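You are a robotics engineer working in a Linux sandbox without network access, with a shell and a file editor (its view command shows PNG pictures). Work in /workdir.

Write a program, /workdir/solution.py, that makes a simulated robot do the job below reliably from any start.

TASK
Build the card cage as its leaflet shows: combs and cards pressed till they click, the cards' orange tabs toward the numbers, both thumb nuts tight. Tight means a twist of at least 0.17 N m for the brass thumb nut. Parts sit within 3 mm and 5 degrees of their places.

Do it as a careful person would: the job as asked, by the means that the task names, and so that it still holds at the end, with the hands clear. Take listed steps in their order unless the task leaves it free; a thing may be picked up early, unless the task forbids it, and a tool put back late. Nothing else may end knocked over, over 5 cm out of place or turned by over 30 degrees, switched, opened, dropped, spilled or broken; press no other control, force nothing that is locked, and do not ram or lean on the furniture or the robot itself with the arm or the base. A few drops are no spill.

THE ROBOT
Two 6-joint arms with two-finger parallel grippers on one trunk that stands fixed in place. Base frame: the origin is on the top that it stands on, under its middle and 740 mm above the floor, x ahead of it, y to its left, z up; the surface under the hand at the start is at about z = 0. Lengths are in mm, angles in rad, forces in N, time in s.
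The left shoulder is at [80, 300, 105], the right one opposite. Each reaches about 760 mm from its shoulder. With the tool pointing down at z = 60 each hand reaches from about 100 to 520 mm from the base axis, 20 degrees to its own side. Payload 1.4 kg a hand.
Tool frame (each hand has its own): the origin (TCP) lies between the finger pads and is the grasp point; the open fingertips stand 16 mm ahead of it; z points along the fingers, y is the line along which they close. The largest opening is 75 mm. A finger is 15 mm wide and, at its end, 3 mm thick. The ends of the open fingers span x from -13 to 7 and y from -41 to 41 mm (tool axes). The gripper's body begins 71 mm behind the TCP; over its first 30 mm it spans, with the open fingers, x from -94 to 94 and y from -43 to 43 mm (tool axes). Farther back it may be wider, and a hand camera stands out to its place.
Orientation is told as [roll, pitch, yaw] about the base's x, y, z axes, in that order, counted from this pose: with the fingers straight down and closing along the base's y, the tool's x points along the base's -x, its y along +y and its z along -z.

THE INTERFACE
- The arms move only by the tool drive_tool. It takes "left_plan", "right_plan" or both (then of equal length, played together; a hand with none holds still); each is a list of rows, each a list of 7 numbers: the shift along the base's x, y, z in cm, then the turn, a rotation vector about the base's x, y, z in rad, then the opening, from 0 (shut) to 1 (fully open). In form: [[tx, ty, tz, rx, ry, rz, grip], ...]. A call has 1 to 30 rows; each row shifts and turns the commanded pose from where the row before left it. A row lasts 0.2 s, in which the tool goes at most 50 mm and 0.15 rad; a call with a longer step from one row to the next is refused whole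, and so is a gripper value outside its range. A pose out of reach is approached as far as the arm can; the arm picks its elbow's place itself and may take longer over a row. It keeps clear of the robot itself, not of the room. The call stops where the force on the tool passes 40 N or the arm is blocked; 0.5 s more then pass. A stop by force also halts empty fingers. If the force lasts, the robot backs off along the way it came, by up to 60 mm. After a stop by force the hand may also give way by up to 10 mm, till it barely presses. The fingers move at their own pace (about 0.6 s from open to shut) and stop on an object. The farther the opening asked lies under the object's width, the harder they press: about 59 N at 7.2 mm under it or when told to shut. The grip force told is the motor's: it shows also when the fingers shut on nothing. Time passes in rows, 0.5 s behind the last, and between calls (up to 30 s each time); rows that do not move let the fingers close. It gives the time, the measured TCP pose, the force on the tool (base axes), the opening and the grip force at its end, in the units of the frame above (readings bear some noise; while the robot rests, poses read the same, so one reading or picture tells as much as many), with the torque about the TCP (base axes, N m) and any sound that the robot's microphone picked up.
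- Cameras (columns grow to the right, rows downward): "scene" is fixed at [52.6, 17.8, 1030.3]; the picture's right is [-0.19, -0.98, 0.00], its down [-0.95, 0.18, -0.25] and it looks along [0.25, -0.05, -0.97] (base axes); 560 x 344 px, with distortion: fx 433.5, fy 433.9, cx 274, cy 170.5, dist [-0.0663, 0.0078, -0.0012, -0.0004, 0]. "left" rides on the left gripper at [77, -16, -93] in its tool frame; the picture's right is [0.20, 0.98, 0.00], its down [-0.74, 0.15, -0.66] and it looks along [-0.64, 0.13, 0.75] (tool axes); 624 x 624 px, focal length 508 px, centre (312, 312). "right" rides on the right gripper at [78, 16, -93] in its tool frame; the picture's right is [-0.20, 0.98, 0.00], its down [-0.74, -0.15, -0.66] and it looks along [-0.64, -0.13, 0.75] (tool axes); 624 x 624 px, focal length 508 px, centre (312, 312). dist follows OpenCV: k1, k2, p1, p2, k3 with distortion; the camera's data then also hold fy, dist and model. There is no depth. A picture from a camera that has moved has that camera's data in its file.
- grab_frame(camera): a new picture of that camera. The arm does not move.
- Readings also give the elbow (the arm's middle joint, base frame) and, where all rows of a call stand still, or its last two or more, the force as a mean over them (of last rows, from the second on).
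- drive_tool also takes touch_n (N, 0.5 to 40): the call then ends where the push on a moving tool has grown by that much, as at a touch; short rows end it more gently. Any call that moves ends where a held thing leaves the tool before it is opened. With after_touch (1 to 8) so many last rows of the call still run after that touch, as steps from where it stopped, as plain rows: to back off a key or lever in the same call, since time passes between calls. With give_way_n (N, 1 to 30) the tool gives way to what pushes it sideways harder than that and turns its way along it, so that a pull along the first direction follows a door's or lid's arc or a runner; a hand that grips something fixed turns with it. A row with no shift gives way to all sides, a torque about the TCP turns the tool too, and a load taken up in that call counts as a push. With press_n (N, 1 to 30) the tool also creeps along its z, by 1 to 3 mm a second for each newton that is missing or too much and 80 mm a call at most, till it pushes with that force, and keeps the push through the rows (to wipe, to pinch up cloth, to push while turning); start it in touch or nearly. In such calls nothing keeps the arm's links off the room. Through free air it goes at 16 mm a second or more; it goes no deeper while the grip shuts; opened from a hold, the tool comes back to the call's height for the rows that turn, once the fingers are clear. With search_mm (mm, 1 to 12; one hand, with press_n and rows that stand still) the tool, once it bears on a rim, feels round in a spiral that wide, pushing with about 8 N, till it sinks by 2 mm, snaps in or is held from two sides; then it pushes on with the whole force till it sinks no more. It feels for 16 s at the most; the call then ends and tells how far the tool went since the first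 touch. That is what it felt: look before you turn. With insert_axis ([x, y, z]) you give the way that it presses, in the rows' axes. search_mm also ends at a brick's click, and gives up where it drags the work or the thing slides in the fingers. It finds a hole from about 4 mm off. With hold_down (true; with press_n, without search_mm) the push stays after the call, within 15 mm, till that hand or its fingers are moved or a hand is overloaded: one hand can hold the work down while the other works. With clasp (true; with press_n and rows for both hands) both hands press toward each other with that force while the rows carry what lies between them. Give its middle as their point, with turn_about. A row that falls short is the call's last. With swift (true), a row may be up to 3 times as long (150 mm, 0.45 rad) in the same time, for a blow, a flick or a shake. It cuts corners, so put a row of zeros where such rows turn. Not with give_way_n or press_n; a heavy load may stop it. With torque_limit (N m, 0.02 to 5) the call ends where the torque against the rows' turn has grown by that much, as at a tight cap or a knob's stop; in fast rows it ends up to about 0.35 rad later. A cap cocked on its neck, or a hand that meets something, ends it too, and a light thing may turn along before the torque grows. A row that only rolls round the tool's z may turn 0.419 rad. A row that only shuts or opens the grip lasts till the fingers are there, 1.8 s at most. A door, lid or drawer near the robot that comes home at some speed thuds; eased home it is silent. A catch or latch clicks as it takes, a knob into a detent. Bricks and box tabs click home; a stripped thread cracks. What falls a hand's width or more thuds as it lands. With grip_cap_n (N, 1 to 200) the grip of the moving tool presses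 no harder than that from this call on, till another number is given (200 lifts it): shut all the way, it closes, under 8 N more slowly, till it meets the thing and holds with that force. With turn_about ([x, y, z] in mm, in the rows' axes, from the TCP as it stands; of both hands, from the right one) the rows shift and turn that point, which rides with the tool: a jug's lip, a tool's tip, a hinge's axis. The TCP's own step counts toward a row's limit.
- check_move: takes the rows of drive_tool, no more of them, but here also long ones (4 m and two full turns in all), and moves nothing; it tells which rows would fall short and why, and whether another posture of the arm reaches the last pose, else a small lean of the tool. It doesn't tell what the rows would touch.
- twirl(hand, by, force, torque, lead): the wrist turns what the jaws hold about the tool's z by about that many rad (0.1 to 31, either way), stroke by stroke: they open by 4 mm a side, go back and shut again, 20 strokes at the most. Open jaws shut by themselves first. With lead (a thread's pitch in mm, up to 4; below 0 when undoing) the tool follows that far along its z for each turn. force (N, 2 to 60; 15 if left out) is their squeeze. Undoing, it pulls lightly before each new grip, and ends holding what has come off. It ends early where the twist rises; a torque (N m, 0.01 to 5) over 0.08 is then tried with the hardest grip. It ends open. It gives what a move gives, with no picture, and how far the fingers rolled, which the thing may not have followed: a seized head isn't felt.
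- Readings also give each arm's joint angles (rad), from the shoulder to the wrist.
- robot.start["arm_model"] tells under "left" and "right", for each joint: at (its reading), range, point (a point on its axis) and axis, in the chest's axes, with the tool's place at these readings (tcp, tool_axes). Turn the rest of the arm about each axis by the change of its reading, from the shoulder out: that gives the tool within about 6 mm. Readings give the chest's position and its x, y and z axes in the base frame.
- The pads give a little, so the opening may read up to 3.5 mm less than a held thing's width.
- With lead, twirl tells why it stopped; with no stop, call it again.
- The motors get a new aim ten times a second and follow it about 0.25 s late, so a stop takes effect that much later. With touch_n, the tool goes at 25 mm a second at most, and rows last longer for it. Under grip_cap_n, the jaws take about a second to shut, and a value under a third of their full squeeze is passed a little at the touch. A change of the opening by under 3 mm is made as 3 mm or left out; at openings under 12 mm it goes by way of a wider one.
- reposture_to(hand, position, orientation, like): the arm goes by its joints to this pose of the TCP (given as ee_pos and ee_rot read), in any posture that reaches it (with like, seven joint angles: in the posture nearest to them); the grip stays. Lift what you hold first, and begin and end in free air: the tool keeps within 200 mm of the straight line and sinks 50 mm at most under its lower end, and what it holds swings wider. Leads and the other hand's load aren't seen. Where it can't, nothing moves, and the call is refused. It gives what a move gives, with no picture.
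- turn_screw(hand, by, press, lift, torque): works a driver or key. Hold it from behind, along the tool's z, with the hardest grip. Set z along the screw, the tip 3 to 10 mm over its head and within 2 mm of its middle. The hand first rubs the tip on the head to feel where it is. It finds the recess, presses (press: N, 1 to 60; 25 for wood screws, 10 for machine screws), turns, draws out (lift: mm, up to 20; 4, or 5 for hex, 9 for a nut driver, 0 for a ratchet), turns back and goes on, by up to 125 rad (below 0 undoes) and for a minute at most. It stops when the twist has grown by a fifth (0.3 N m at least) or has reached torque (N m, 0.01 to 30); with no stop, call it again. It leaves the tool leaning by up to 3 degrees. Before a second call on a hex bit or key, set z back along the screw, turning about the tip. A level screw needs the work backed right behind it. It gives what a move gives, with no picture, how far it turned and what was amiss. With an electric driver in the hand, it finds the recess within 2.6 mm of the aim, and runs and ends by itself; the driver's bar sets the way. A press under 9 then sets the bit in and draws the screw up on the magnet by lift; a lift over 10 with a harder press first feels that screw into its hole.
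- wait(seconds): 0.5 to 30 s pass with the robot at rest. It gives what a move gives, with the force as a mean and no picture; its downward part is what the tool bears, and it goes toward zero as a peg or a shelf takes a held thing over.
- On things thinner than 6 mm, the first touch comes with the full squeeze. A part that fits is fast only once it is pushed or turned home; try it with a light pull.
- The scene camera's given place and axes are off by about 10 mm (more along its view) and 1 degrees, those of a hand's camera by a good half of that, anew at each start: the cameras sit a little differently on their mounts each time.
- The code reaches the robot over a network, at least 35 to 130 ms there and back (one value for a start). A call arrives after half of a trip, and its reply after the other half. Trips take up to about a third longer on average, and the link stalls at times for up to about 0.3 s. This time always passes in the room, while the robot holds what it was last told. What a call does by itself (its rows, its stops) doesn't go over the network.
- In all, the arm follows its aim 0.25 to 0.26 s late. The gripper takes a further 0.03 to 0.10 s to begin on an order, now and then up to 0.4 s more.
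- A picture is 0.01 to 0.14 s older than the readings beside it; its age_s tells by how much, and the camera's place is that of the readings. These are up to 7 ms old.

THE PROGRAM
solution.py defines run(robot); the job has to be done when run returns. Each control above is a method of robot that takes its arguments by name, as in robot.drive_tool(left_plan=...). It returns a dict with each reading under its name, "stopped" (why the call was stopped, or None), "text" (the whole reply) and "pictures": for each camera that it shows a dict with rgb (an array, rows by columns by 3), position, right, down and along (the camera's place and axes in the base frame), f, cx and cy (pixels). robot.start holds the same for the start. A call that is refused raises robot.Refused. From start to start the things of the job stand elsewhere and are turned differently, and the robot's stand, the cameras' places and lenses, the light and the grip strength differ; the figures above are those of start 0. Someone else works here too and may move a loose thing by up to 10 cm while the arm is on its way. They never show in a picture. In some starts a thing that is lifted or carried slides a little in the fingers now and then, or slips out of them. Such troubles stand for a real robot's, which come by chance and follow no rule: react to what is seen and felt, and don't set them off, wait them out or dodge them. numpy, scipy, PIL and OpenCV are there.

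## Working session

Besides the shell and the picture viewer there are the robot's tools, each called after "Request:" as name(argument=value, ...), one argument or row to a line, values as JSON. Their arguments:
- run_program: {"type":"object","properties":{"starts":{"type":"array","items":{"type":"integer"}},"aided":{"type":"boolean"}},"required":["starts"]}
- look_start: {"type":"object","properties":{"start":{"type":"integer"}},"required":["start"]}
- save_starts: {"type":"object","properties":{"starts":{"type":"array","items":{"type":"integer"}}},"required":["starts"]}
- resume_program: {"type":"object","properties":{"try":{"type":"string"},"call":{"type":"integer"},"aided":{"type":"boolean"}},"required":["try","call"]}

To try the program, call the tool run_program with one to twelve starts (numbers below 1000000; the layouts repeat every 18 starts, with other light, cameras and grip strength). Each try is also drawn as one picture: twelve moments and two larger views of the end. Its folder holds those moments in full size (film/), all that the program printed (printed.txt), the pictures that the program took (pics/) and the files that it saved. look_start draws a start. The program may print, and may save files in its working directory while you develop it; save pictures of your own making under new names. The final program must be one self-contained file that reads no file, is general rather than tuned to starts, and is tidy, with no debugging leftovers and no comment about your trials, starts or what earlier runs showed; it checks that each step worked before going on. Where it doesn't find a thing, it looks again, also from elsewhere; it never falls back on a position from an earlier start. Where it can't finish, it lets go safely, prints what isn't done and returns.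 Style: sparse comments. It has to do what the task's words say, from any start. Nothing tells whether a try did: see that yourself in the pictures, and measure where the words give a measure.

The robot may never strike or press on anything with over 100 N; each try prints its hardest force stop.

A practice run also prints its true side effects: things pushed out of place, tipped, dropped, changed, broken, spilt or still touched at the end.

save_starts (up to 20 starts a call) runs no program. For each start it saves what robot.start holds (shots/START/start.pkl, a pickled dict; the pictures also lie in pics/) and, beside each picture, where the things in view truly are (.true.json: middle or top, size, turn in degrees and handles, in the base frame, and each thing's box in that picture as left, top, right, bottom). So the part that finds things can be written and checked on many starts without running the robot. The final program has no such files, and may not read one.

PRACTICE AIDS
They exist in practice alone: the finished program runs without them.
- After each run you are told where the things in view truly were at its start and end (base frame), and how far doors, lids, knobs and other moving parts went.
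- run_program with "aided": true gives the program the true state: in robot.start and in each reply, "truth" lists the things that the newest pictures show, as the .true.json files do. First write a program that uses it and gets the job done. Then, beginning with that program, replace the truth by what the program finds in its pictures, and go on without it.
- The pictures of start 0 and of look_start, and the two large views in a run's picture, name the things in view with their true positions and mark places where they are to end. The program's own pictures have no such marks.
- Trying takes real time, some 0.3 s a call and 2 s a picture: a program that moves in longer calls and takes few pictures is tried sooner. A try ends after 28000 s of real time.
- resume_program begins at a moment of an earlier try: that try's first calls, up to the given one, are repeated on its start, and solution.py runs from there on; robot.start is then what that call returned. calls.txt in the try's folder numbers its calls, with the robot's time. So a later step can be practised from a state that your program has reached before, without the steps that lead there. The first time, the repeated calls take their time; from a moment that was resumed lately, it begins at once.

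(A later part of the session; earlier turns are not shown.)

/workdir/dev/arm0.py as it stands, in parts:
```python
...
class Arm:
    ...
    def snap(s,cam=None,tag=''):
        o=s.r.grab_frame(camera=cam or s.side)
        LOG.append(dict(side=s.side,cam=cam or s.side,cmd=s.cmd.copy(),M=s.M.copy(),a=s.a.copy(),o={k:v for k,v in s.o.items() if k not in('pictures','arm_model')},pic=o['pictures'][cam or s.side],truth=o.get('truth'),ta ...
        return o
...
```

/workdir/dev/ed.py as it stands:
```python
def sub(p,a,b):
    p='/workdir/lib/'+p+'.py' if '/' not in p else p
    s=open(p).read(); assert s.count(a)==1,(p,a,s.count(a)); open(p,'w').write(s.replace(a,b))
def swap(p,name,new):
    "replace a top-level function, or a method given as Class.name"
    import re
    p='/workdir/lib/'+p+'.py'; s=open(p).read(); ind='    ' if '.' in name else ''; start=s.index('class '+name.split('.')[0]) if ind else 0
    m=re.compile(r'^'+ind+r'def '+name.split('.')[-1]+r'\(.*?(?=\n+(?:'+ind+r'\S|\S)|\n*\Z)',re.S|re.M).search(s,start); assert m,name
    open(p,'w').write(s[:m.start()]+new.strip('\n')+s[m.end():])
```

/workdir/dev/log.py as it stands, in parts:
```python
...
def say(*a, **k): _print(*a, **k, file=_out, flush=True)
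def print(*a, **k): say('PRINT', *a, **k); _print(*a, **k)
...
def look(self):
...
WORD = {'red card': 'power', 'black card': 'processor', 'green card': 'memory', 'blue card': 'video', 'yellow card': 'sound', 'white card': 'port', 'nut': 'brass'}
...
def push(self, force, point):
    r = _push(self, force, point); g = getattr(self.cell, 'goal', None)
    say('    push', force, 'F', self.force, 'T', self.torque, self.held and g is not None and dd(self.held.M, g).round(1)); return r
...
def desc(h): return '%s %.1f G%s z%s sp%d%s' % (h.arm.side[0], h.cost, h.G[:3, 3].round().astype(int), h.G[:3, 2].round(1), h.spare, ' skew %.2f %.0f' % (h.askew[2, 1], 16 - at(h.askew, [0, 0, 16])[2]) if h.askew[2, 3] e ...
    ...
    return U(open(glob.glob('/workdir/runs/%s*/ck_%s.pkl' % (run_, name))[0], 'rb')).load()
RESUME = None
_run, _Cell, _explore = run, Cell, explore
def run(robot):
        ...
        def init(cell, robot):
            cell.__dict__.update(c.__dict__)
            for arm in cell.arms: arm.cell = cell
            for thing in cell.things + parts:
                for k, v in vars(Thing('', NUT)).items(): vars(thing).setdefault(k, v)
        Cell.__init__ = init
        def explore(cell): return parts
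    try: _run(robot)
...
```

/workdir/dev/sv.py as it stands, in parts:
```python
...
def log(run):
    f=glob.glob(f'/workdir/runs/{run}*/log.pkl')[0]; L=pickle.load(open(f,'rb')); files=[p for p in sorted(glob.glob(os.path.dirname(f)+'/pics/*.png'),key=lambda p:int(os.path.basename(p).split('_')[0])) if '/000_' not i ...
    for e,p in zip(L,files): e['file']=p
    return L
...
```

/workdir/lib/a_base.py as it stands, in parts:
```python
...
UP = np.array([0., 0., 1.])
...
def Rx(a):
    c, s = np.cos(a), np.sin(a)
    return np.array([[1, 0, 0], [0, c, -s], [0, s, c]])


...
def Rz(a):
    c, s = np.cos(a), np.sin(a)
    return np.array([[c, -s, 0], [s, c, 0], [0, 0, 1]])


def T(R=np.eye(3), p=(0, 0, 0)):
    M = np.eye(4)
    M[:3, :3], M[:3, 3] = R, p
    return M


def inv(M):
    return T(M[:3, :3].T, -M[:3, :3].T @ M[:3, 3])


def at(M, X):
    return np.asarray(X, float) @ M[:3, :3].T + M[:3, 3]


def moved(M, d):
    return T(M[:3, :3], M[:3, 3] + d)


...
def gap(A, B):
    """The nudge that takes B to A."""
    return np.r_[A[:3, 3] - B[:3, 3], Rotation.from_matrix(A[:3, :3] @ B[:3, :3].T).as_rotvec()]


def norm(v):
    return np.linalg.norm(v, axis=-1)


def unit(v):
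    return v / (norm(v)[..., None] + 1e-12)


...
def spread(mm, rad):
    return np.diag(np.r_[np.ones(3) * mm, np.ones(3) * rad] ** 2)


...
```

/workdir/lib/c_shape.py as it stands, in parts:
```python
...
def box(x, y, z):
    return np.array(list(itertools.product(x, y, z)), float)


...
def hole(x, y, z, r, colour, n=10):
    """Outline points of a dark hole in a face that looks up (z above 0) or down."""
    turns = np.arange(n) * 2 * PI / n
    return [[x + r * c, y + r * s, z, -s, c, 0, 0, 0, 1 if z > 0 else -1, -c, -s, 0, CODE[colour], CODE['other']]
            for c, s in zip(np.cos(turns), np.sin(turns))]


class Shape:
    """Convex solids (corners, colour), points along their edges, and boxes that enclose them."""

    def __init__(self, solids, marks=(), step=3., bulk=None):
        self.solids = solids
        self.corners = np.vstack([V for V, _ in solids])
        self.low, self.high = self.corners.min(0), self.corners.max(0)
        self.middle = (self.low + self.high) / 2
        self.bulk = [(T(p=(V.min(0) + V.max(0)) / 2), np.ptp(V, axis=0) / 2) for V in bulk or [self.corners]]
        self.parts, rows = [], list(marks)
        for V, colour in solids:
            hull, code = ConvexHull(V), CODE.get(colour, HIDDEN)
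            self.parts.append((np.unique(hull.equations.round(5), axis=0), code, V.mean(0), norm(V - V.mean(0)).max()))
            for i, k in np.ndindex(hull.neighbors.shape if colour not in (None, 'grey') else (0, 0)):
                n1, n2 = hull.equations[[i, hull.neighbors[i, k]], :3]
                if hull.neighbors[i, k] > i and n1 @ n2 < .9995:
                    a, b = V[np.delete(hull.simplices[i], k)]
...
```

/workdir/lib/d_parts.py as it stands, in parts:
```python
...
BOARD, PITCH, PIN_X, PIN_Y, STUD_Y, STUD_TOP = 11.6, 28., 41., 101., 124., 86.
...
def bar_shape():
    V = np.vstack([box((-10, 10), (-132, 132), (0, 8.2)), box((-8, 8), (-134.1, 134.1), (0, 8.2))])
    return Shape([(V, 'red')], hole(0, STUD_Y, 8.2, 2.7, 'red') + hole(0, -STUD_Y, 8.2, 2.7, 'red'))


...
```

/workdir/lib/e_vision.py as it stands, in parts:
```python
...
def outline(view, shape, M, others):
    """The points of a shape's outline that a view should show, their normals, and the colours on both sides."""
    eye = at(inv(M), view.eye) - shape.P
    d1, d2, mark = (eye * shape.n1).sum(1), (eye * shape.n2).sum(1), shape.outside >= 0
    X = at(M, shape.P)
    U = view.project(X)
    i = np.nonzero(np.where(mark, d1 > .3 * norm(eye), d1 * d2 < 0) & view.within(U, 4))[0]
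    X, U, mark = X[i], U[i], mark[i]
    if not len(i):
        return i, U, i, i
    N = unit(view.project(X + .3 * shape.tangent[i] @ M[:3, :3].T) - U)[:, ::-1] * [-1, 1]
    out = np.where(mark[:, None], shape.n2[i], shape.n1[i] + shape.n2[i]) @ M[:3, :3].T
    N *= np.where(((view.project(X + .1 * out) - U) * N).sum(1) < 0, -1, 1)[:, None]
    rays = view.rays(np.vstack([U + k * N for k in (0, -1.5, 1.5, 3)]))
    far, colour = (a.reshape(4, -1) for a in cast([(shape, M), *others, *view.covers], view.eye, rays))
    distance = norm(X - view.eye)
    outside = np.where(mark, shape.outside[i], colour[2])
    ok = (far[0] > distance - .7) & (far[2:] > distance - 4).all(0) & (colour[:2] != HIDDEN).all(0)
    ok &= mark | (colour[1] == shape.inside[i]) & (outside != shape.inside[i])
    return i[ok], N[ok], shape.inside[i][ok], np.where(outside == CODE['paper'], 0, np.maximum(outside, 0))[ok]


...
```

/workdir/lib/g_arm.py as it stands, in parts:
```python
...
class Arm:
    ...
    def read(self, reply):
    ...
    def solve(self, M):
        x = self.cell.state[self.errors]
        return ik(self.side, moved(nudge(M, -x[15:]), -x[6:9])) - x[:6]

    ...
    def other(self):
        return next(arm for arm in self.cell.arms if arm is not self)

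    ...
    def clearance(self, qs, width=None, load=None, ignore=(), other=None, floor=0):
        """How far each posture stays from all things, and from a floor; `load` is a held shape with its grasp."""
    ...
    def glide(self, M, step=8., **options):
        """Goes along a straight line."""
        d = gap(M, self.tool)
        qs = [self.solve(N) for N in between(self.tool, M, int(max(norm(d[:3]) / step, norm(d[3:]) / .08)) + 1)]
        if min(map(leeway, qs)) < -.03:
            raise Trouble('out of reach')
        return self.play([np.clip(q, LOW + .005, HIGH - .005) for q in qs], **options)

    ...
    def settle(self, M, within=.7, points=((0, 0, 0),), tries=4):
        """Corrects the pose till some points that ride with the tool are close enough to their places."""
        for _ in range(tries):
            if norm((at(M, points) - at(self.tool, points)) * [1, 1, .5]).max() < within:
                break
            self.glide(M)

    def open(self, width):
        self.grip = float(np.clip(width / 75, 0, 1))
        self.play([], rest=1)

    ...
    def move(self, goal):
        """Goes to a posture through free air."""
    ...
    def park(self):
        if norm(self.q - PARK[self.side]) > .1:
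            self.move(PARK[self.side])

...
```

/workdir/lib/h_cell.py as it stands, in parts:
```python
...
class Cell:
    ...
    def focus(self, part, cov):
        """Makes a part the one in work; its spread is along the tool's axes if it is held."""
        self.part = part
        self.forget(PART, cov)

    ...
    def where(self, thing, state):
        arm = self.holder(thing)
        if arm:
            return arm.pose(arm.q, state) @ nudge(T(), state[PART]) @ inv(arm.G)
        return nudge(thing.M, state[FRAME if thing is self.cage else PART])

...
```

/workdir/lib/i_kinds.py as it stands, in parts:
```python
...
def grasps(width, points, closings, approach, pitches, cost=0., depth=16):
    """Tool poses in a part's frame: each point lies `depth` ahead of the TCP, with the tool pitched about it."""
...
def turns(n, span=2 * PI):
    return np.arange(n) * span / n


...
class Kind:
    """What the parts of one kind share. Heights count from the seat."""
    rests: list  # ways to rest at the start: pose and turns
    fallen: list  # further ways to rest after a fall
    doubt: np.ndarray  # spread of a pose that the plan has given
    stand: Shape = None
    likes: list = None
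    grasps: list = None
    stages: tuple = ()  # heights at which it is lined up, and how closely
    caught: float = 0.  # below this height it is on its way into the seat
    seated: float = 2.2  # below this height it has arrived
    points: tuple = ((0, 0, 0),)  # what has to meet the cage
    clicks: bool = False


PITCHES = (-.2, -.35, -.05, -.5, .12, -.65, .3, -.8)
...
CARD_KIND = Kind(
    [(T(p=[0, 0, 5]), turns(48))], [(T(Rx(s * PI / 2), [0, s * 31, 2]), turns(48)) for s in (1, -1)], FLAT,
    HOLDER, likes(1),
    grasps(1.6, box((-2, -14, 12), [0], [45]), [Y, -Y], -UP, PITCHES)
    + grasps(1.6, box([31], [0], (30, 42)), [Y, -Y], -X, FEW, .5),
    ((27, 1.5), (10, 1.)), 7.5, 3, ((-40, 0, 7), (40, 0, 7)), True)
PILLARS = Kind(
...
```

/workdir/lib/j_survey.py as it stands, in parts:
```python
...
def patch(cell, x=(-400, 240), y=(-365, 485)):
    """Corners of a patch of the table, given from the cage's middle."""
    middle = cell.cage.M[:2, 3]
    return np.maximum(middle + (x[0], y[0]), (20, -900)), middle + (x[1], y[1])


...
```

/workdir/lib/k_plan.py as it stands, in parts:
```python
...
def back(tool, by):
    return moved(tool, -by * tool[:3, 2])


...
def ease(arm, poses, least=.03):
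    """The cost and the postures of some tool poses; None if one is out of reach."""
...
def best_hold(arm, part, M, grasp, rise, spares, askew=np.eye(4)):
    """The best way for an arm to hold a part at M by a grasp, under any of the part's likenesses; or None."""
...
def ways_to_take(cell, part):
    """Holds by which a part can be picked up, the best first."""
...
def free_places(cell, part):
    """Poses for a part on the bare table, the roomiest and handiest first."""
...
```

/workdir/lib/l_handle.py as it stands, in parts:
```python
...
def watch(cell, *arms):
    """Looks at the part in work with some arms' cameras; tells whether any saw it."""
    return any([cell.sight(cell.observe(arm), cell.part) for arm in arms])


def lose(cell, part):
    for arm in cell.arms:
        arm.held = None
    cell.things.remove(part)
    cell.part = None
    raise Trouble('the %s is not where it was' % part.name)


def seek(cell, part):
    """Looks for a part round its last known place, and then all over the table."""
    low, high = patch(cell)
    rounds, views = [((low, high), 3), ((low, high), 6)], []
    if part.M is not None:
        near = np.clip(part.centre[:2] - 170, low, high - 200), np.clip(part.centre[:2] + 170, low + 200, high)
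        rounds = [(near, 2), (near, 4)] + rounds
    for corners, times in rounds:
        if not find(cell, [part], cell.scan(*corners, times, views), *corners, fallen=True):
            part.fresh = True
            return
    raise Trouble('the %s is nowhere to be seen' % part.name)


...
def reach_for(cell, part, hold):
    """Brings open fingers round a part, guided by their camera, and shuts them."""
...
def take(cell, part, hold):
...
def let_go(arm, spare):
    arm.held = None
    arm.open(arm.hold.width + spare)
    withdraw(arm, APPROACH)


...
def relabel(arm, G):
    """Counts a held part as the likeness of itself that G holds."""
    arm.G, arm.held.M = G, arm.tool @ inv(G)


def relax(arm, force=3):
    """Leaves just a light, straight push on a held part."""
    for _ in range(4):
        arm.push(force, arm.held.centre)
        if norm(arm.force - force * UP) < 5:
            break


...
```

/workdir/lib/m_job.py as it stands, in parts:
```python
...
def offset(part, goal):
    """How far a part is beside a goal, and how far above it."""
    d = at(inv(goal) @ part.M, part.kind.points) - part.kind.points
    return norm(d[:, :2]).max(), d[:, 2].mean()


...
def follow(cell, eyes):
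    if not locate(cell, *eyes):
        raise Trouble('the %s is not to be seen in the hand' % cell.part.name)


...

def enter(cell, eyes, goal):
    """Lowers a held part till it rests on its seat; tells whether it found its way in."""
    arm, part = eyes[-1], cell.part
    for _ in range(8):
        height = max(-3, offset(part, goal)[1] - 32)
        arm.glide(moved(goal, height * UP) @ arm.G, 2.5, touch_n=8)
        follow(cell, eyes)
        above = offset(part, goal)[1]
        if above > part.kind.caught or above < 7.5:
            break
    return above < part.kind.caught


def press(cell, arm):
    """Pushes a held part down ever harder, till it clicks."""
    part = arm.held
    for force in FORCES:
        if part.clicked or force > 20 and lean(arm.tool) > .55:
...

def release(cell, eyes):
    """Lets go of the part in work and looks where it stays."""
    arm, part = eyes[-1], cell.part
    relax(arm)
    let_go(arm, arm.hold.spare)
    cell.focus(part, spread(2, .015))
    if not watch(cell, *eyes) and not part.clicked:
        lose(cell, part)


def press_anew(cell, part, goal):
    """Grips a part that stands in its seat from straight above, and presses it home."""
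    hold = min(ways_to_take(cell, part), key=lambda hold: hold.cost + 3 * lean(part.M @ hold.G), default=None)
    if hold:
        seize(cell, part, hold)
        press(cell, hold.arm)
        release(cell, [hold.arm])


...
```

View /workdir/tmp/a.png

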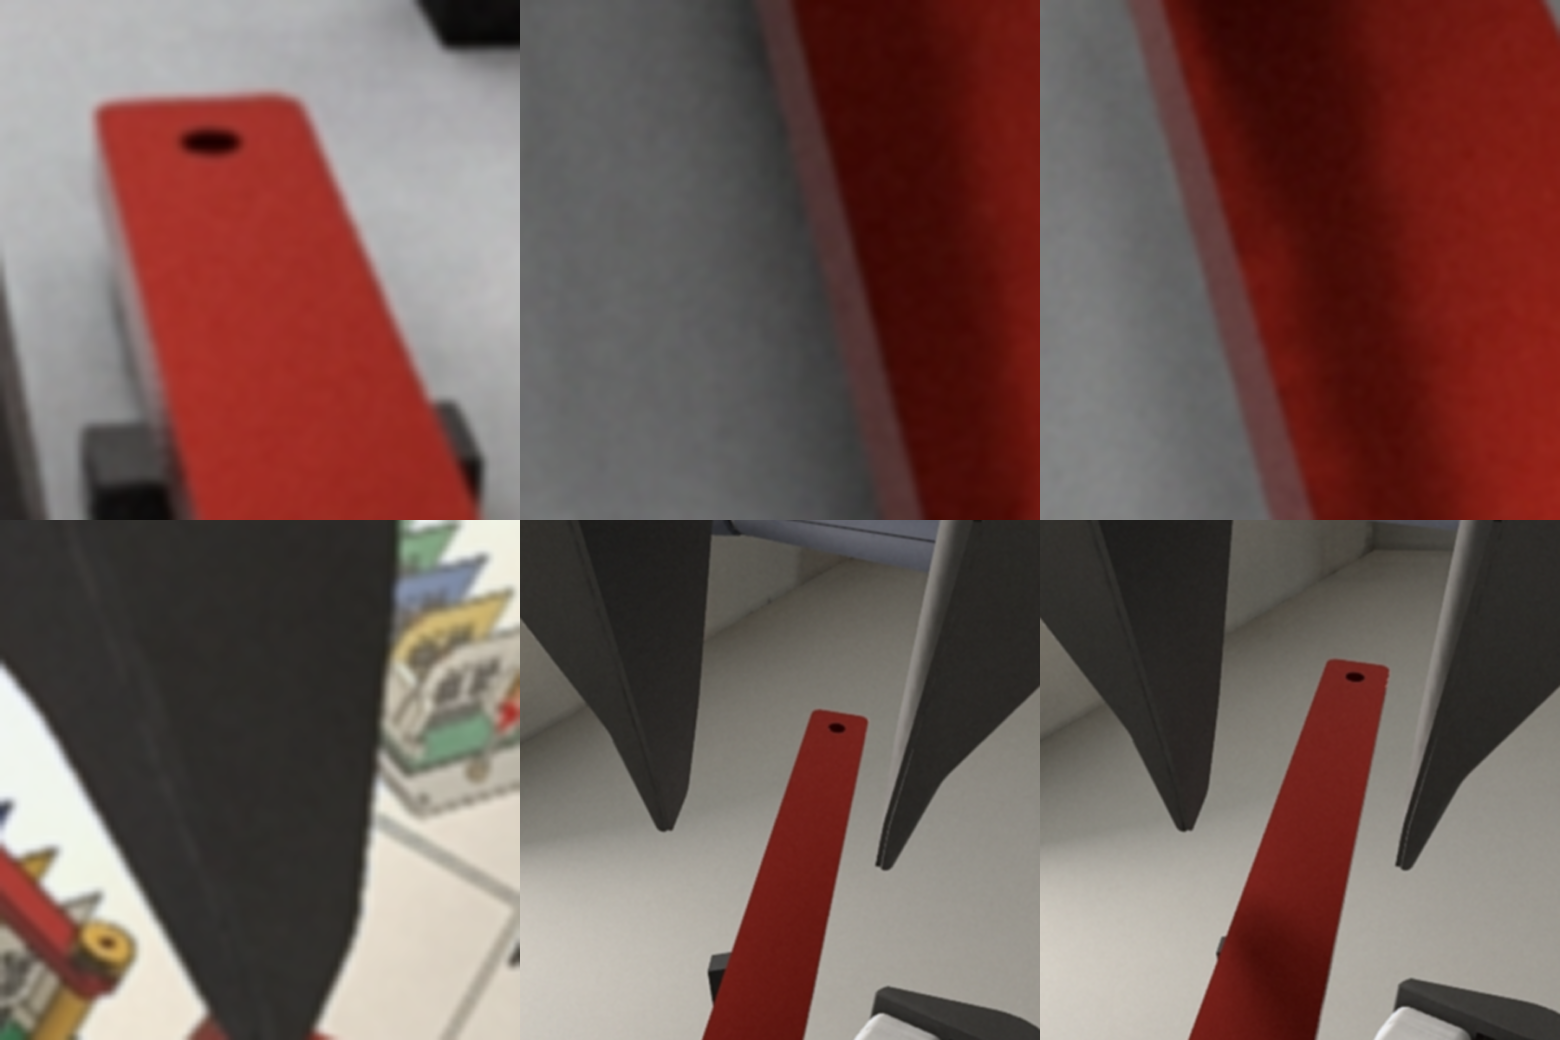

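```bash
cd /workdir && cat > dev/st.py <<'E'
import re,sys,glob
for f in sys.argv[1:]:
    L=open(f'/workdir/runs/{f}/dev.txt').read().split('\n')
    for i,l in enumerate(L):
        if l.startswith('> enter'):
            j=next(k for k in range(i,len(L)) if L[k].startswith('< enter'))
            m=next((k for k in range(j,len(L)) if L[k].startswith(('< insert','> enter'))),len(L))
            e=lambda s:(re.findall(r'err \[(.*?)\]',s) or [''])[0].split()
            name=re.sub(r'.*\] (left|right) ([a-z ]*?) (\d|None).*',r'\1 \2',L[j-1])
            pushes=[s for s in L[j:m] if 'push' in s]; snap=[k for k in range(j,m) if 'snap' in L[k]]
            print(f[-6:],name.ljust(18),' '.join(x.rjust(4) for x in e(L[i-1])[:3]),' ->',' '.join(x.rjust(4) for x in e(L[j-1])),' | ',snap and re.sub(r' +',' ',L[snap[0]+1])[:32] or ('NO CLICK' if 'card' in name or 'comb' in name else ''))
E
python3 dev/st.py 029_start0 029_start1 033_start2 033_start8 033_start3 033_start11
```

```text
start0 left comb          -1.9 -0.3 14.6  -> -0.2 -0.3  1.1 -0.1 -0.1   0.  |   push 16 F [-1.2 1.9 20.1] T [ 0
start0 right comb           1.  0.4 15.7  ->  0.2   0.  1.5   0.  0.2  -0.  |   push 16 F [ 1.4 1.4 20. ] T [-0
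start0 right red card     -0.6 -0.1  8.6  ->  0.3  0.2  3.6  0.2 -0.5  0.1  |   push 16 F [-1.1 0.1 13.5] T [0.
start0 left black card    -0.6 -0.5  11.  ->  0.2 -0.1  3.7 -0.2 -0.1 -0.5  |   push 10 F [0.7 0. 8.5] T [-0.07
start0 left green card     -0. -0.3  9.4  ->  0.5   0.  4.7 -0.1 -0.3  0.1  |   push 16 F [-1.5 0.2 13. ] T [-0
start0 right green card    -0. -0.1  9.9  -> -0.1  0.1  3.5  0.3 -0.1   0.  |   push 16 F [-1.3 -0.1 9.3] T [ 0
start0 right blue card    -0.2 -0.2 10.7  ->  0.2  -0.  3.9  0.3 -0.3 -0.1  |   push 16 F [ 0.1 0. 12.1] T [ 0.
start0 right yellow card   0.3 -0.2 10.5  ->  0.2   0.  4.4  0.2  0.1  0.3  |  NO CLICK
start0 right yellow card   0.3 -0.2 10.3  ->  0.7 -0.2  4.1 -0.1 -0.3   0.  |   push 22 F [ 1.6 -0.2 14.5] T [0
start0 right white card   -0.8 -0.3 10.1  ->  1.1  0.2  5.4  0.1 -0.2  0.2  |   push 16 F [-0.5 0.1 12.5] T [ 0
start0 right pillar       -0.8  0.1 90.1  ->  0.2 -0.3  0.2  0.1 -0.4  0.1  |  
start0 right pillar       -0.2  0.3 90.2  -> -0.4  0.1   0. -0.1  0.3  0.1  |  
start0 right bar           0.6 -0.1 21.3  ->  0.6  -0. -0.7   0. -0.4  0.1  |  
start0 left nut            0.7 -0.6 13.8  ->  1.2 -0.9  2.9 -0.5 -0.8  0.2  |  
start0 left nut            0.4 -1.2 13.7  -> -0.9 -0.5 11.5  0.3   0.   0.  |  
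start0 left nut           -0.4 -0.7 13.7  -> -2.2  0.3 11.1  0.2  -0.   0.  |  
start0 left nut             -> -1.9   0. 11.3  0.4  0.1  -0.  |  
start0 left nut            0.2  0.6 14.7  ->  0.1  1.4 12.6  1.2 -0.3 -0.1  |  
start0 left nut            -1. -0.9  14.  -> -2.1 -0.1  8.7 -0.4   0.  -0.  |  
start0 left nut           -0.8 -0.6 13.5  -> -2.2  0.2  7.6 -0.2 -0.2   0.  |  
start0 left nut             -> -1.7 -0.3  7.8 -0.2 -0.1   0.  |  
start0 left nut           -0.5  1.7 14.5  -> -1.8  2.3  6.6 -0.1  0.2  0.2  |  
start1 right comb         -0.8   1. 16.2  -> -0.2  0.2  1.1 -0.2  0.3  0.1  |   push 22 F [-1.8 -0.1 21.8] T [ 
start1 right comb          0.3 -0.1 14.8  ->   0. -0.1  0.9 -0.1 -0.1  0.1  |   push 16 F [ 1.8 1.7 17.6] T [-0
start1 right red card     -0.9  0.3  9.4  -> -0.1  0.2  3.6  0.3 -0.2  0.2  |   push 10 F [-0.1 1.5 8. ] T [ 0.
start1 left black card     -1.  0.2 11.1  ->  0.7 -0.3  4.1 -0.3 -0.3 -0.2  |   push 10 F [ 1. -0.5 9.7] T [ 0.
start1 left green card     0.6  0.3  9.8  ->  0.2 -0.1  4.7 -0.1   0. -0.1  |   push 16 F [-1.2 1.3 12. ] T [-0
start1 right green card   -0.7   0. 10.6  -> -0.6  0.1  3.5  0.2 -0.1   0.  |   push 16 F [ 0.8 -0.2 11.2] T [ 
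start1 right blue card    -1.1   0. 10.9  -> -0.4  0.1   4.  0.3 -0.2 -0.1  |   push 16 F [ 0.4 -0.3 10.5] T [ 
start1 left yellow card   -0.4  -0.  8.9  ->  0.3 -0.1  4.9  0.2 -0.5 -0.1  |   push 22 F [ 1.1 -1.1 20.4] T [-
start1 right white card   -0.4  0.4 10.7  ->  0.4  0.3  5.2  0.1 -0.1  0.1  |   push 16 F [ 0.4 -0.1 11.8] T [0
start1 < lose TROUBLE the pillar is not where it was   1. -0.4 90.6  ->   |  
start1 left pillar         1.1  -0. 90.1  ->  0.4 -0.3 -0.2 -0.5 -0.4  -0.  |  
start1 right pillar        0.9  0.3 90.6  ->  0.1  0.1   0.   0.  0.1  0.1  |  
start1 left bar           -0.4 -0.7 20.3  ->  0.4 -1.6 -0.5  0.1 -0.3  -0.  |  
start2 right comb         -1.2  0.5 14.5  -> -0.1 -0.1  1.4   0. -0.1  0.1  |   push 16 F [-2.8 -1.5 13. ] T [ 
start2 right comb          0.7  0.4 15.1  ->  0.1 -0.1  1.3  0.2 -0.2  -0.  |   push 16 F [-0.4 2. 18. ] T [-0.
start2 right red card      0.3  0.1 11.3  ->  0.6  0.2   4.  0.3 -0.2   0.  |   push 16 F [ 2.3 2.1 17. ] T [0.
start2 left black card     0.2 -0.3 11.7  ->  0.5 -0.5  4.3 -0.3 -0.2  -0.  |   push 16 F [-0.7 -0.2 13.5] T [-
start2 left green card     0.1 -0.1 10.3  ->  0.5 -0.5  4.6   0. -0.4  -0.  |   push 10 F [-1.4 -2.1 11. ] T [-
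start2 right green card   -0.3  0.4  11.  ->  1.3  0.2  4.6 -0.1 -0.2  0.2  |   push 16 F [ 0.2 -0.7 13.6] T [-
start2 right blue card    -0.9 -0.2  10.  -> -0.2  0.1  3.9  0.3 -0.3   0.  |   push 16 F [-2.2 -0.7 14.9] T [-
start2 left yellow card    0.1  0.2  8.6  ->  0.9 -0.1  4.9  -0. -0.2 -0.5  |  NO CLICK
start2 right yellow card  -0.1  0.1  9.5  ->  0.4 -0.1  3.6  0.1  -0.   0.  |   push 16 F [ 1.3 1.6 10.8] T [ 0
start2 right white card   -0.4  0.1  11.  ->  0.2  -0.  3.1  0.2 -0.1   0.  |   push 16 F [ 1.9 0.4 14.5] T [-0
start2 left pillar         -1.   0. 89.1  -> -0.1 -0.3 -0.1  -0.  0.1 -0.1  |  
start2 right pillar       -0.2  0.9 90.4  -> -0.5 -0.3  0.4 -0.1  0.1  -0.  |  
start2 right bar          -0.3  0.8 21.9  ->  0.9 -0.6 -1.1 -0.2 -0.5 -0.2  |  
start2 right nut          -0.9  0.1  13.  -> -0.6  0.5  4.6  0.1 -0.2  0.2  |  
start2 right nut          -0.1 -0.7 13.1  ->  0.3 -0.7 10.8  -0. -0.7   0.  |  
start2 right nut           0.4 -0.6 13.5  -> -1.5  -1. 11.3 -0.2  0.3   0.  |  
start2 right nut           0.8 -0.7 12.9  ->  1.8  1.3  2.7  0.3 -0.4  0.3  |  
start8 right comb         -0.3  0.5 14.9  -> -0.1  0.1  1.2   0. -0.2  0.1  |   push 10 F [ 3. -0.1 11.3] T [0.
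start8 right comb          0.1 -0.3 14.6  ->  0.1 -0.2  1.6   0. -0.2  0.1  |   push 22 F [ 2.7 -1.3 21.7] T [ 
start8 right red card     -0.1 -0.2  9.2  -> -0.4  0.2   4.  0.3  -0.  0.1  |   push 16 F [ 2.6 0.9 13.4] T [ 0
start8 right black card   -0.9 -0.2  8.2  ->  0.5  -0.   4.  0.2 -0.2   0.  |   push 16 F [0.3 0.8 9.5] T [0.04
start8 right green card    0.3  -0.  9.1  ->  -0.  0.2  2.9  0.2 -0.2 -0.1  |   push 10 F [ 1.5 0.3 10.6] T [ 0
start8 right green card    0.4  0.1 10.2  ->  1.1 -0.1  4.4  0.1 -0.3  0.1  |   push 16 F [ 2.4 0.5 14.4] T [-0
start8 right blue card    -0.1 -0.2  10.  -> -2.8 -0.2  5.3  0.3  0.4   0.  |  NO CLICK
start8 right blue card    -0.4 -0.1  8.8  -> -0.3   0.  3.8 -0.1 -0.2 -0.2  |   push 22 F [ 1.8 0.2 22.2] T [-0
start8 right yellow card   1.1  -0. 10.7  -> -0.7   0.  4.3  0.2 -0.1 -0.1  |   push 22 F [ 1.8 -0.5 17.5] T [0
start8 right white card    0.4 -0.4  11.  ->   1.  0.2  4.8  0.3 -0.1 -0.1  |   push 16 F [-0.2 -0.4 8.2] T [ 0
start8 right pillar       -0.7  0.8 88.7  ->  0.3 -0.2 -0.2   0. -0.1  0.2  |  
start8 right pillar        0.4  0.1 90.4  ->  0.4  0.4 -0.1  0.1   0.  0.2  |  
start8 right bar          -0.4  0.2 21.2  ->  0.4 -0.4   0. -0.1 -0.1 -0.2  |  
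start8 left nut             0.  0.8 14.2  ->  0.8 -0.7   4. -0.4 -0.1 -0.1  |  
start8 right nut           0.3 -0.1 14.1  ->  1.2 -1.3  3.8 -0.4  0.1 -0.1  |  
start3 right comb         -0.4  -0. 13.8  ->   0. -0.3  1.6  0.1 -0.3 -0.1  |   push 22 F [-0.9 -1.3 22. ] T [ 
start3 right comb         -0.1  0.8 14.8  ->  0.3  0.1  1.4  0.4  0.1 -0.1  |   push 10 F [-0.9 -0.6 10.2] T [0
start3 right red card       0. -0.3 11.3  -> -0.1  0.1   3.  0.2 -0.2  0.3  |   push 16 F [ 2.1 2. 14.4] T [0.0
start3 left black card     -0. -0.5  9.9  ->  0.1 -0.3  2.7 -0.2 -0.1 -0.3  |   push 16 F [ 0.7 -2.2 15.2] T [-
start3 left green card     0.8   0.  8.8  ->  0.8 -0.4  4.6 -0.5 -0.3 -0.2  |   push 16 F [ 0.6 0.3 10.4] T [0.
start3 right green card   -0.2  0.2  9.4  ->  0.3  0.2  2.6  0.3   0.  0.2  |   push 16 F [-0.1 0. 10.4] T [ 0.
start3 left blue card     -0.3  0.1 10.3  -> -0.1 -0.3  4.3  -0. -0.1  -0.  |   push 16 F [ 1.2 -1. 13.8] T [-0
tart11 right comb         -0.7  0.9 14.4  ->  0.1  0.1  0.8 -0.2 -0.1 -0.1  |   push 16 F [ 1.1 -0.2 19.6] T [-
tart11 right comb          0.3 -0.3  15.  -> -0.1 -0.2  1.3  -0. -0.3 -0.1  |   push 22 F [ 0.3 1.2 21.4] T [0.
tart11 right red card     -0.2  0.4  9.3  -> -0.3  0.3   4.  0.3 -0.4   0.  |   push 22 F [ 2.5 0.9 20.4] T [0.
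tart11 right black card    0.4 -0.3 10.4  -> -2.2 -0.3  5.4 -0.1  0.3  0.1  |  NO CLICK
```

```bash
cd /workdir && python3 - <<'E'
exec(open('/workdir/dev/ed.py').read())
sub('c_shape','''    """Convex solids (corners, colour), points along their edges, and boxes that enclose them."""

    def __init__(self, solids, marks=(), step=3., bulk=None):
        self.solids = solids
''','''    """Convex solids (corners, colour), points along their edges, and boxes that enclose them.

    A face loses its colour where the cosine of the viewing angle is below `sheen`.
    """

    def __init__(self, solids, marks=(), step=3., bulk=None, sheen=0.):
        self.solids, self.sheen = solids, sheen
''')
sub('d_parts',"hole(0, -STUD_Y, 8.2, 2.7, 'red'))","hole(0, -STUD_Y, 8.2, 2.7, 'red'), sheen=.17)")
sub('e_vision','''    eye = at(inv(M), view.eye) - shape.P
    d1, d2, mark = (eye * shape.n1).sum(1), (eye * shape.n2).sum(1), shape.outside >= 0
''','''    eye = unit(at(inv(M), view.eye) - shape.P)
    d1, d2, mark = (eye * shape.n1).sum(1), (eye * shape.n2).sum(1), shape.outside >= 0
''')
sub('e_vision','np.where(mark, d1 > .3 * norm(eye), d1 * d2 < 0)','np.where(mark, d1 > .3, (d1 - shape.sheen) * (d2 - shape.sheen) < 0)')
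swap('m_job','enter','''def enter(cell, eyes, goal):
    """Lowers a held part into its seat, centring it again where it meets a rim; tells whether it got in."""
    arm, part, misses = eyes[-1], cell.part, 0
    for _ in range(8):
        height = max(-3, offset(part, goal)[1] - 32)
        arm.glide(moved(goal, height * UP) @ arm.G, 2.5, touch_n=8)
        follow(cell, eyes)
        beside, above = offset(part, goal)
        if above > part.kind.caught or beside > part.kind.play:
            misses += 1
            if misses == 3:
                return False
            arm.settle(moved(goal, (above - .3) * UP) @ arm.G, .5, at(inv(arm.G), part.kind.points), 3)
        elif above < 7.5:
            break
    return offset(part, goal)[1] < part.kind.caught
''')
swap('m_job','release','''def release(cell, eyes, goal):
    """Lets go of the part in work and looks where it stays."""
    arm, part = eyes[-1], cell.part
    relax(arm)
    let_go(arm, arm.hold.spare)
    part.M = moved(goal, max(0, offset(part, goal)[1]) * (not part.clicked) * UP) @ nearest_like(part, goal)
    for doubt in (spread(1.5, .015), spread(4, .08)):
        cell.focus(part, doubt)
        if watch(cell, *eyes) or part.clicked:
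            return
    lose(cell, part)
'''.replace(' @ nearest_like(part, goal)',''))
sub('m_job','release(cell, [hold.arm])','release(cell, [hold.arm], goal)')
sub('m_job','''        press(cell, hold.arm)
''','''        relabel(hold.arm, inv(min((part.M @ like for like in part.kind.likes), key=lambda M: norm(gap(M, goal)[3:]))) @ hold.arm.tool)
        press(cell, hold.arm)
''') if False else None
sub('m_job','    release(cell, eyes)\n','    release(cell, eyes, goal)\n')
sub('i_kinds','''    clicks: bool = False
''','''    clicks: bool = False
    play: float = 3.  # farther beside its seat than this, it stands on the rim
''')
sub('i_kinds',"((-40, 0, 7), (40, 0, 7)), True)","((-40, 0, 7), (40, 0, 7)), True, 1.5)")
sub('l_handle','''    low, high = patch(cell)
    rounds, views''','''    for arm in cell.arms:
        arm.park()
        arm.open(75)
    low, high = patch(cell)
    rounds, views''')
E
cat > dev/x7.py <<'E'
RESUME='033_start2/1'
def full_truth(cell, name):
    for t in cell.truth or []:
        if WORD[name] in t['name']: say('   TRUTH', {k: v for k, v in t.items() if k != 'box'})
def build(cell, parts):
    for name, tip, cap, spot in (('blue card', .5, 15, (200, -290)), ('red card', -.5, 15, (190, 60)), ('white card', .5, 200, (130, -200))):
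        part = next(p for p in parts if p.name == name)
        hold = ways_to_take(cell, part)[0]; arm = hold.arm
        take(cell, part, hold)
        def cands():
            for M in free_places(cell, part):
                for a in turns(8):
                    N = T(Rz(a) @ Rx(tip), [*M[:2, 3], 8])
                    if ease(arm, [N @ arm.G, moved(N, 40 * UP) @ arm.G]) and arm.clearance([arm.solve(N @ arm.G)], load=arm.load)[0, 0] > 25: yield N
        N = next(cands())
        arm.move(arm.solve(moved(N, 40 * UP) @ arm.G)); arm.glide(N @ arm.G)
        arm.held = None; arm.open(40); arm.glide(moved(back(arm.tool, 50), 20 * UP))
        try: lose(cell, part)
        except Trouble: pass
        seek(cell, part); full_truth(cell, name)
        say('found', part.M.round(2))
        s = -np.sign(part.M[2, 1])
        old = CARD_KIND.grasps
        CARD_KIND.grasps = grasps(63, box((-4, -20), [s * .3], [31.5]), [UP, -UP], s * Y, (0, -.1))
        ways = [h for a in cell.arms for g in CARD_KIND.grasps if (h := best_hold(a, part, moved(part.M, 2 * UP), g, 40, (11,)))]
        CARD_KIND.grasps = old
        hold = min(ways, key=first); arm = hold.arm; say(desc(hold))
        arm.other.park()
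        shut = arm.shut; arm.shut = lambda *a: None
        reach_for(cell, part, hold._replace(G=hold.G @ T(p=[0, 0, -3])))
        del arm.shut
        r = arm.glide(back(arm.tool, -10), 1.5, touch_n=6); say('tips', at(arm.tool, [[7, 37, 16], [7, -37, 16], [-6, 37, 15]]), arm.force)
        for _ in range(2): arm.push(7, at(arm.tool, [3, 0, 16]))
        say('tips', at(arm.tool, [[7, 37, 16], [7, -37, 16]]), arm.force); arm.look(); full_truth(cell, name)
        arm.shut(cap); say('width', arm.width); arm.look(); full_truth(cell, name)
        arm.glide(moved(arm.tool, 15 * UP), 3); arm.glide(moved(arm.tool, 40 * UP)); say('lifted width', arm.width); arm.look(); full_truth(cell, name)
        arm.glide(moved(arm.tool, -50 * UP)); arm.open(75); arm.glide(moved(arm.tool, 50 * UP)); cell.part = None
E
LIMIT=1200 ./mk dev/log.py dev/x7.py
```

```text
(no output)
```

Request:
resume_program(
  try="033_start2",
  call=176,
  aided=true,
)

```text
start 2: the program ran to its end; ended at 289 s after 4 calls; force stops 0; side effects: none; picture: runs/034_start2/film.png
truly, at the start (base frame, mm): spacer pillar middle [303.0, -220.0, 38.0], turned -90.0 degrees; spacer pillar middle [303.0, -275.0, 38.0], turned -90.0 degrees; locking bar middle [208.0, -105.0, 12.0], turned -83.0 degrees; guide comb middle [319.0, -31.0, 18.0], turned -86.0 degrees; guide comb middle [275.0, -80.0, 18.0], turned -86.0 degrees; power card middle [418.0, -341.0, 37.0], turned -90.0 degrees; processor card middle [418.0, 129.0, 37.0], turned -90.0 degrees; memory card middle [418.0, 219.0, 37.0], turned -90.0 degrees; memory card middle [418.0, -251.0, 37.0], turned -90.0 degrees; video card middle [288.0, 139.0, 37.0], turned -90.0 degrees; sound card middle [418.0, 174.0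, 37.0], turned -90.0 degrees; port card middle [418.0, -296.0, 37.0], turned -90.0 degrees; brass thumb nut middle [425.0, -387.0, 7.0], turned -102.0 degrees; brass thumb nut middle [237.0, -348.0, 7.0], turned -36.0 degrees; scrap tray middle [398.0, 365.0, 11.0], turned -90.0 degrees; steel thumb nut middle [374.0, 524.0, 76.0], turned -90.0 degrees
truly, at the end (base frame, mm): spacer pillar middle [303.0, -220.0, 38.0], turned -90.0 degrees; spacer pillar middle [303.0, -275.0, 38.0], turned -90.0 degrees; locking bar middle [208.0, -105.0, 12.0], turned -83.0 degrees; guide comb middle [377.0, -60.0, 30.0], turned -90.0 degrees; guide comb middle [459.0, -60.0, 30.0], turned -90.0 degrees; power card middle [418.0, -341.0, 37.0], turned -90.0 degrees; processor card middle [418.0, 129.0, 37.0], turned -90.0 degrees; memory card middle [418.0, 219.0, 37.0], turned -90.0 degrees; memory card middle [418.0, -251.0, 37.0], turned -90.0 degrees; video card middle [288.0, 139.0, 37.0], turned -90.0 degrees; sound card middle [418.0, 174.0, 37.0], turned -90.0 degrees; port card middle [418.0, -296.0, 37.0], turned -90.0 degrees; brass thumb nut middle [425.0, -387.0, 7.0], turned -102.0 degrees; brass thumb nut middle [237.0, -348.0, 7.0], turned -36.0 degrees; scrap tray middle [398.0, 365.0, 11.0], turned -90.0 degrees; leaflet middle [619.0, -68.0, 133.0], turned -88.0 degrees
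fit = search(thing.shape, thing.M, S, view, self.scenery(thing))
  File "solution.py", line 529, in search
    return Fit(shape, M, cov, [view], others, (9, 5, 3))
  File "solution.py", line 479, in __init__
    i, N, inside, outside = outline(view, shape, M, others)
                            ~~~~~~~^^^^^^^^^^^^^^^^^^^^^^^^
  File "solution.py", line 435, in outline
    i = np.nonzero(np.where(mark, d1 > .3, (d1 - shape.sheen) * (d2 - shape.sheen) < 0) & view.within(U, 4))[0]
                                                 ^^^^^^^^^^^
AttributeError: 'Shape' object has no attribute 'sheen'
```

```bash
cd /workdir && sed -i 's/^RESUME = None/RESUME = None; Shape.sheen = 0./' dev/log.py && LIMIT=1200 ./mk dev/log.py dev/x7.py
```

```text
(no output)
```

Request:
resume_program(
  try="033_start2",
  call=176,
  aided=true,
)

```text
start 2: the program ran to its end; ended at 497 s after 136 calls; force stops 0; side effects: none; picture: runs/035_start2/film.png
truly, at the start (base frame, mm): spacer pillar middle [303.0, -220.0, 38.0], turned -90.0 degrees; spacer pillar middle [303.0, -275.0, 38.0], turned -90.0 degrees; locking bar middle [208.0, -105.0, 12.0], turned -83.0 degrees; guide comb middle [319.0, -31.0, 18.0], turned -86.0 degrees; guide comb middle [275.0, -80.0, 18.0], turned -86.0 degrees; power card middle [418.0, -341.0, 37.0], turned -90.0 degrees; processor card middle [418.0, 129.0, 37.0], turned -90.0 degrees; memory card middle [418.0, 219.0, 37.0], turned -90.0 degrees; memory card middle [418.0, -251.0, 37.0], turned -90.0 degrees; video card middle [288.0, 139.0, 37.0], turned -90.0 degrees; sound card middle [418.0, 174.0, 37.0], turned -90.0 degrees; port card middle [418.0, -296.0, 37.0], turned -90.0 degrees; brass thumb nut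 middle [425.0, -387.0, 7.0], turned -102.0 degrees; brass thumb nut middle [237.0, -348.0, 7.0], turned -36.0 degrees; scrap tray middle [398.0, 365.0, 11.0], turned -90.0 degrees; steel thumb nut middle [374.0, 524.0, 76.0], turned -90.0 degrees
truly, at the end (base frame, mm): spacer pillar middle [303.0, -220.0, 38.0], turned -90.0 degrees; spacer pillar middle [303.0, -275.0, 38.0], turned -90.0 degrees; locking bar middle [209.0, -105.0, 12.0], turned -83.0 degrees; guide comb middle [377.0, -60.0, 30.0], turned -90.0 degrees; guide comb middle [459.0, -60.0, 30.0], turned -90.0 degrees; power card middle [237.0, 42.0, 9.0], turned 3.0 degrees; processor card middle [418.0, 129.0, 37.0], turned -90.0 degrees; memory card middle [418.0, 219.0, 37.0], turned -90.0 degrees; memory card middle [418.0, -251.0, 37.0], turned -90.0 degrees; video card middle [261.0, -87.0, 3.0], turned 1.0 degrees; sound card middle [418.0, 174.0, 37.0], turned -90.0 degrees; port card middle [170.0, -180.0, 5.0], turned 0.0 degrees; brass thumb nut middle [425.0, -387.0, 7.0], turned -102.0 degrees; brass thumb nut middle [237.0, -348.0, 7.0], turned -36.0 degrees; steel thumb nut middle [374.0, 524.0, 76.0], turned -90.0 degrees; cooling fan middle [374.0, 580.0, 62.0], turned -90.0 degrees
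Stopped: out of reach. Not done: red card, black card, green card, green card, blue card, yellow card, white card, pillar, pillar, bar, nut, nut.
```

```bash
cd /workdir && W=330 dev/lg 035_start2 | grep -v "pic \|refine" | head -70
```

```text
CHECKPOINT -1 call 176 time 281.8
real time 0 cpu 0
> take [176] t=282 real=0 blue card [299. 136.  37.] l 0.3 G[-5  0 62] z[ 0.2  0.  -1. ] sp24
      truth video card [288.0, 139.0, 37.0] -90.0 1
< take widths [0.8, 24.3] [299.2 136.6  74.1]
      truth video card [287.0, 140.0, 75.0] -90.0 1
> lose [194] t=309 real=20 blue card [ 264. -101.   35.]
< lose TROUBLE the blue card is not where it was
> seek [194] t=309 real=20 blue card [ 264. -101.   35.]
   TRUTH {'name': 'video card', 'centre': [261.0, -91.0, 3.0], 'size': [6.0, 88.0, 63.0], 'yaw': 0.0, 'tilt': 90, 'foot_top_z': [0.0, 6.0]}
found [[  0.01   0.    -1.   298.58]
 [ -1.     0.01  -0.01 -93.5 ]
 [  0.01   1.     0.     2.75]
 [  0.     0.     0.     1.  ]]
r 0.7 G[-20  16  32] z[ 0. -1.  0.] sp11
      truth video card [261.0, -91.0, 3.0] 0.0 90
   [223] right drive_tool ["touch 7 [0.2 0.  1.2]
tips [[231.09 -81.03  -0.28]
 [305.08 -79.91   0.19]
 [230.89 -68.04   0.73]] [0.2 0.  1.2]
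    push 7 F [0.7 1.6 4.5] T [0.   0.14 0.01] None
    push 7 F [ 1.3 -0.3  8.3] T [-0.03  0.34  0.02] None
tips [[229.79 -80.12  -1.03]
 [303.78 -78.91  -1.01]] [ 1.3 -0.3  8.3]
   TRUTH {'name': 'video card', 'centre': [261.0, -91.0, 3.0], 'size': [6.0, 88.0, 63.0], 'yaw': 0.0, 'tilt': 90, 'foot_top_z': [0.0, 6.0]}
width 62.7
   TRUTH {'name': 'video card', 'centre': [261.0, -91.0, 3.0], 'size': [6.0, 88.0, 63.0], 'yaw': -21.0, 'tilt': 90, 'foot_top_z': [0.0, 6.0]}
lifted width 62.3
   TRUTH {'name': 'video card', 'centre': [263.0, -86.0, 52.0], 'size': [6.0, 88.0, 63.0], 'yaw': 84.0, 'tilt': 90, 'foot_top_z': [49.0, 56.0]}
> take [234] t=368 real=59 red card [ 417. -350.   36.] r 0.3 G[-5  0 62] z[ 0.2  0.  -1. ] sp24
      truth power card [418.0, -341.0, 37.0] -90.0 1
< take widths [74.9, 0.8] [ 418.8 -349.4   72.7]
      truth power card [419.0, -341.0, 74.0] -90.0 1
> lose [253] t=398 real=82 red card [247.  39.  38.]
< lose TROUBLE the red card is not where it was
> seek [253] t=398 real=82 red card [247.  39.  38.]
   TRUTH {'name': 'power card', 'centre': [240.0, 43.0, 8.0], 'size': [6.0, 88.0, 63.0], 'yaw': 4.0, 'tilt': 77, 'foot_top_z': [-1.0, 18.0]}
found [[  0.03  -0.06   1.   210.51]
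 [ -1.    -0.     0.03  38.51]
 [ -0.    -1.    -0.06   4.17]
 [  0.     0.     0.     1.  ]]
l 0.5 G[ -4 -16  32] z[0. 1. 0.] sp11
      truth power card [240.0, 43.0, 8.0] 4.0 77
tips [[277.16  50.07  -1.98]
 [203.39  47.68   3.41]
 [277.65  37.08  -1.  ]] [ 1.  -0.4  1. ]
    push 7 F [ 0.7 -0.7  8.8] T [-0.06 -0.32 -0.04] None
    push 7 F [-1.7  0.9  4.5] T [-0.03 -0.17  0.03] None
tips [[278.87  50.41  -1.87]
 [205.09  47.41   3.03]] [-1.7  0.9  4.5]
   TRUTH {'name': 'power card', 'centre': [240.0, 43.0, 8.0], 'size': [6.0, 88.0, 63.0], 'yaw': 4.0, 'tilt': 77, 'foot_top_z': [-1.0, 18.0]}
width 60.8
   TRUTH {'name': 'power card', 'centre': [229.0, 42.0, 11.0], 'size': [6.0, 88.0, 63.0], 'yaw': 4.0, 'tilt': 72, 'foot_top_z': [-1.0, 24.0]}
   [290] left drive_tool ['stopped in row 6 (left hand): the held thing left the tool; the commanded pose is now the measured one'] [ 0.7 -1.   0.1]
lifted width 4.2
   TRUTH {'name': 'power card', 'centre': [252.0, 41.0, 7.0], 'size': [6.0, 88.0, 63.0], 'yaw': 3.0, 'tilt': 80, 'foot_top_z': [-1.0, 15.0]}
> take [295] t=466 real=128 white card [ 418. -304.   37.] r 0.2 G[-5  0 62] z[ 0.2  0.  -1. ] sp24
      truth port card [418.0, -296.0, 37.0] -90.0 1
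< take widths [74.9, 0.8] [ 420.3 -303.9   71.6]
      truth port card [419.0, -296.0, 73.0] -90.0 1
PRINT Stopped: out of reach. Not done: red card, black card, green card, green card, blue card, yellow card, white card, pillar, pillar, bar, nut, nut.
real time 154 cpu 19
```

```bash
cd /workdir && dev/lg 035_start2 | grep "pic \|refine" | tail -32 | cut -c1-110; python3 - <<'E'
import sys; sys.argv=['x']
exec(open('/workdir/dev/pv.py').read())
L=log('035_start2'); print([(i,e['n']) for i,e in enumerate(L)])
E
```

```text
  pic 6 [206] right cage None  
  pic 7 [208] right cage None  
  pic 8 [210] right cage 131/139 [ 1.2 -0.1  0.4  0.  -0.1 -0.1]  
  pic 9 [212] right cage 340/351 [-1.  -0.9 -0.5 -0.   0.1 -0.1]  
    refine blue [267. -94.   2.] tilt 90 share 0.89
    refine blue [ 259. -100.    3.] tilt 90 share 0.24
    refine blue [267. -93.   4.] tilt 90 share 0.77
  pic 10 [215] right blue card 125/138 [ 0.5 -1.   1.1  0.1 -0.3  0.1]  
  pic 11 [219] right blue card 123/139 [-0.7  0.4  0.3  0.2  0.   0.1]  
  pic 15 [237] right red card 112/128 [-0.1  1.5  0.3  0.1  0.4  0. ]  
  pic 16 [243] right red card 123/134 [ 0.1 -0.  -0.1  0.  -0.1  0. ]  
  pic 17 [249] right red card 103/130 [ 1.4 -0.5 -0.4 -0.1 -0.4  0.2]  
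  pic 18 [258] right cage 63/66 [-1.6  1.3 -0.4  0.   0.1  0.1]  
  pic 19 [260] right cage None  
  pic 20 [262] right cage 472/519 [ 0.3 -0.3 -0.2 -0.   0.  -0.1]  
  pic 21 [264] right cage 398/461 [-2.6 -0.  -0.7  0.1  0.3 -0. ]  
  pic 22 [267] left cage 142/164 [-2.4 -1.   0.4 -0.   0.1 -0.3]  
  pic 23 [269] left cage 315/390 [ 1.7  2.3 -0.8  0.1  0.1 -0. ]  
  pic 24 [271] left cage 238/288 [-0.5 -1.2  0.8  0.  -0.  -0.2]  
  pic 25 [273] left cage 79/105 [-1.7 -3.6  2.8 -0.3 -0.1 -0.3]  
    refine red [242.  39.   1.] tilt 94 share 0.57
    refine red [228.  17.   1.] tilt 90 share 0.22
    refine red [244.  78.  -1.] tilt 91 share 0.39
    refine red [242.  40.   3.] tilt 93 share 0.59
    refine red [250.  64.   3.] tilt 90 share 0.21
    refine red [248. -13.   3.] tilt 90 share 0.28
    refine red [243.  42.   3.] tilt 96 share 0.59
  pic 26 [276] left red card 115/180 [-0.4 -1.5  3.4 -0.3  0.8  0.2]  
  pic 27 [280] left red card 94/180 [-1.5 -0.5  2.   0.1  0.2 -0.1]  
  pic 31 [299] right white card 134/135 [ 0.6  1.3 -0.3  0.3  0.3  0.1]  
  pic 32 [302] right white card 130/134 [ 0.1 -0.7 -0.3 -0.1  0.  -0.1]  
  pic 33 [308] right white card 106/132 [ 0.6 -0.3 -1.  -0.   0.3  0.3]  
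[(0, 180), (1, 183), (2, 190), (3, 199), (4, 201), (5, 204), (6, 206), (7, 208), (8, 210), (9, 212), (10, 215), (11, 219), (12, 226), (13, 228), (14, 231), (15, 237), (16, 243), (17, 249), (18, 258), (19, 260), (20, 262), (21, 264), (22, 267), (23, 269), (24, 271), (25, 273), (26, 276), (27, 280), (28, 287), (29, 289), (30, 292), (31, 299), (32, 302), (33, 308)]
```

```bash
cd /workdir && python3 dev/pv.py 035_start2 3 500 11 13 14 26 28 29
```

```text
15 139; 40 134; 19 128; 3 180; 18 180; 28 162; 
```

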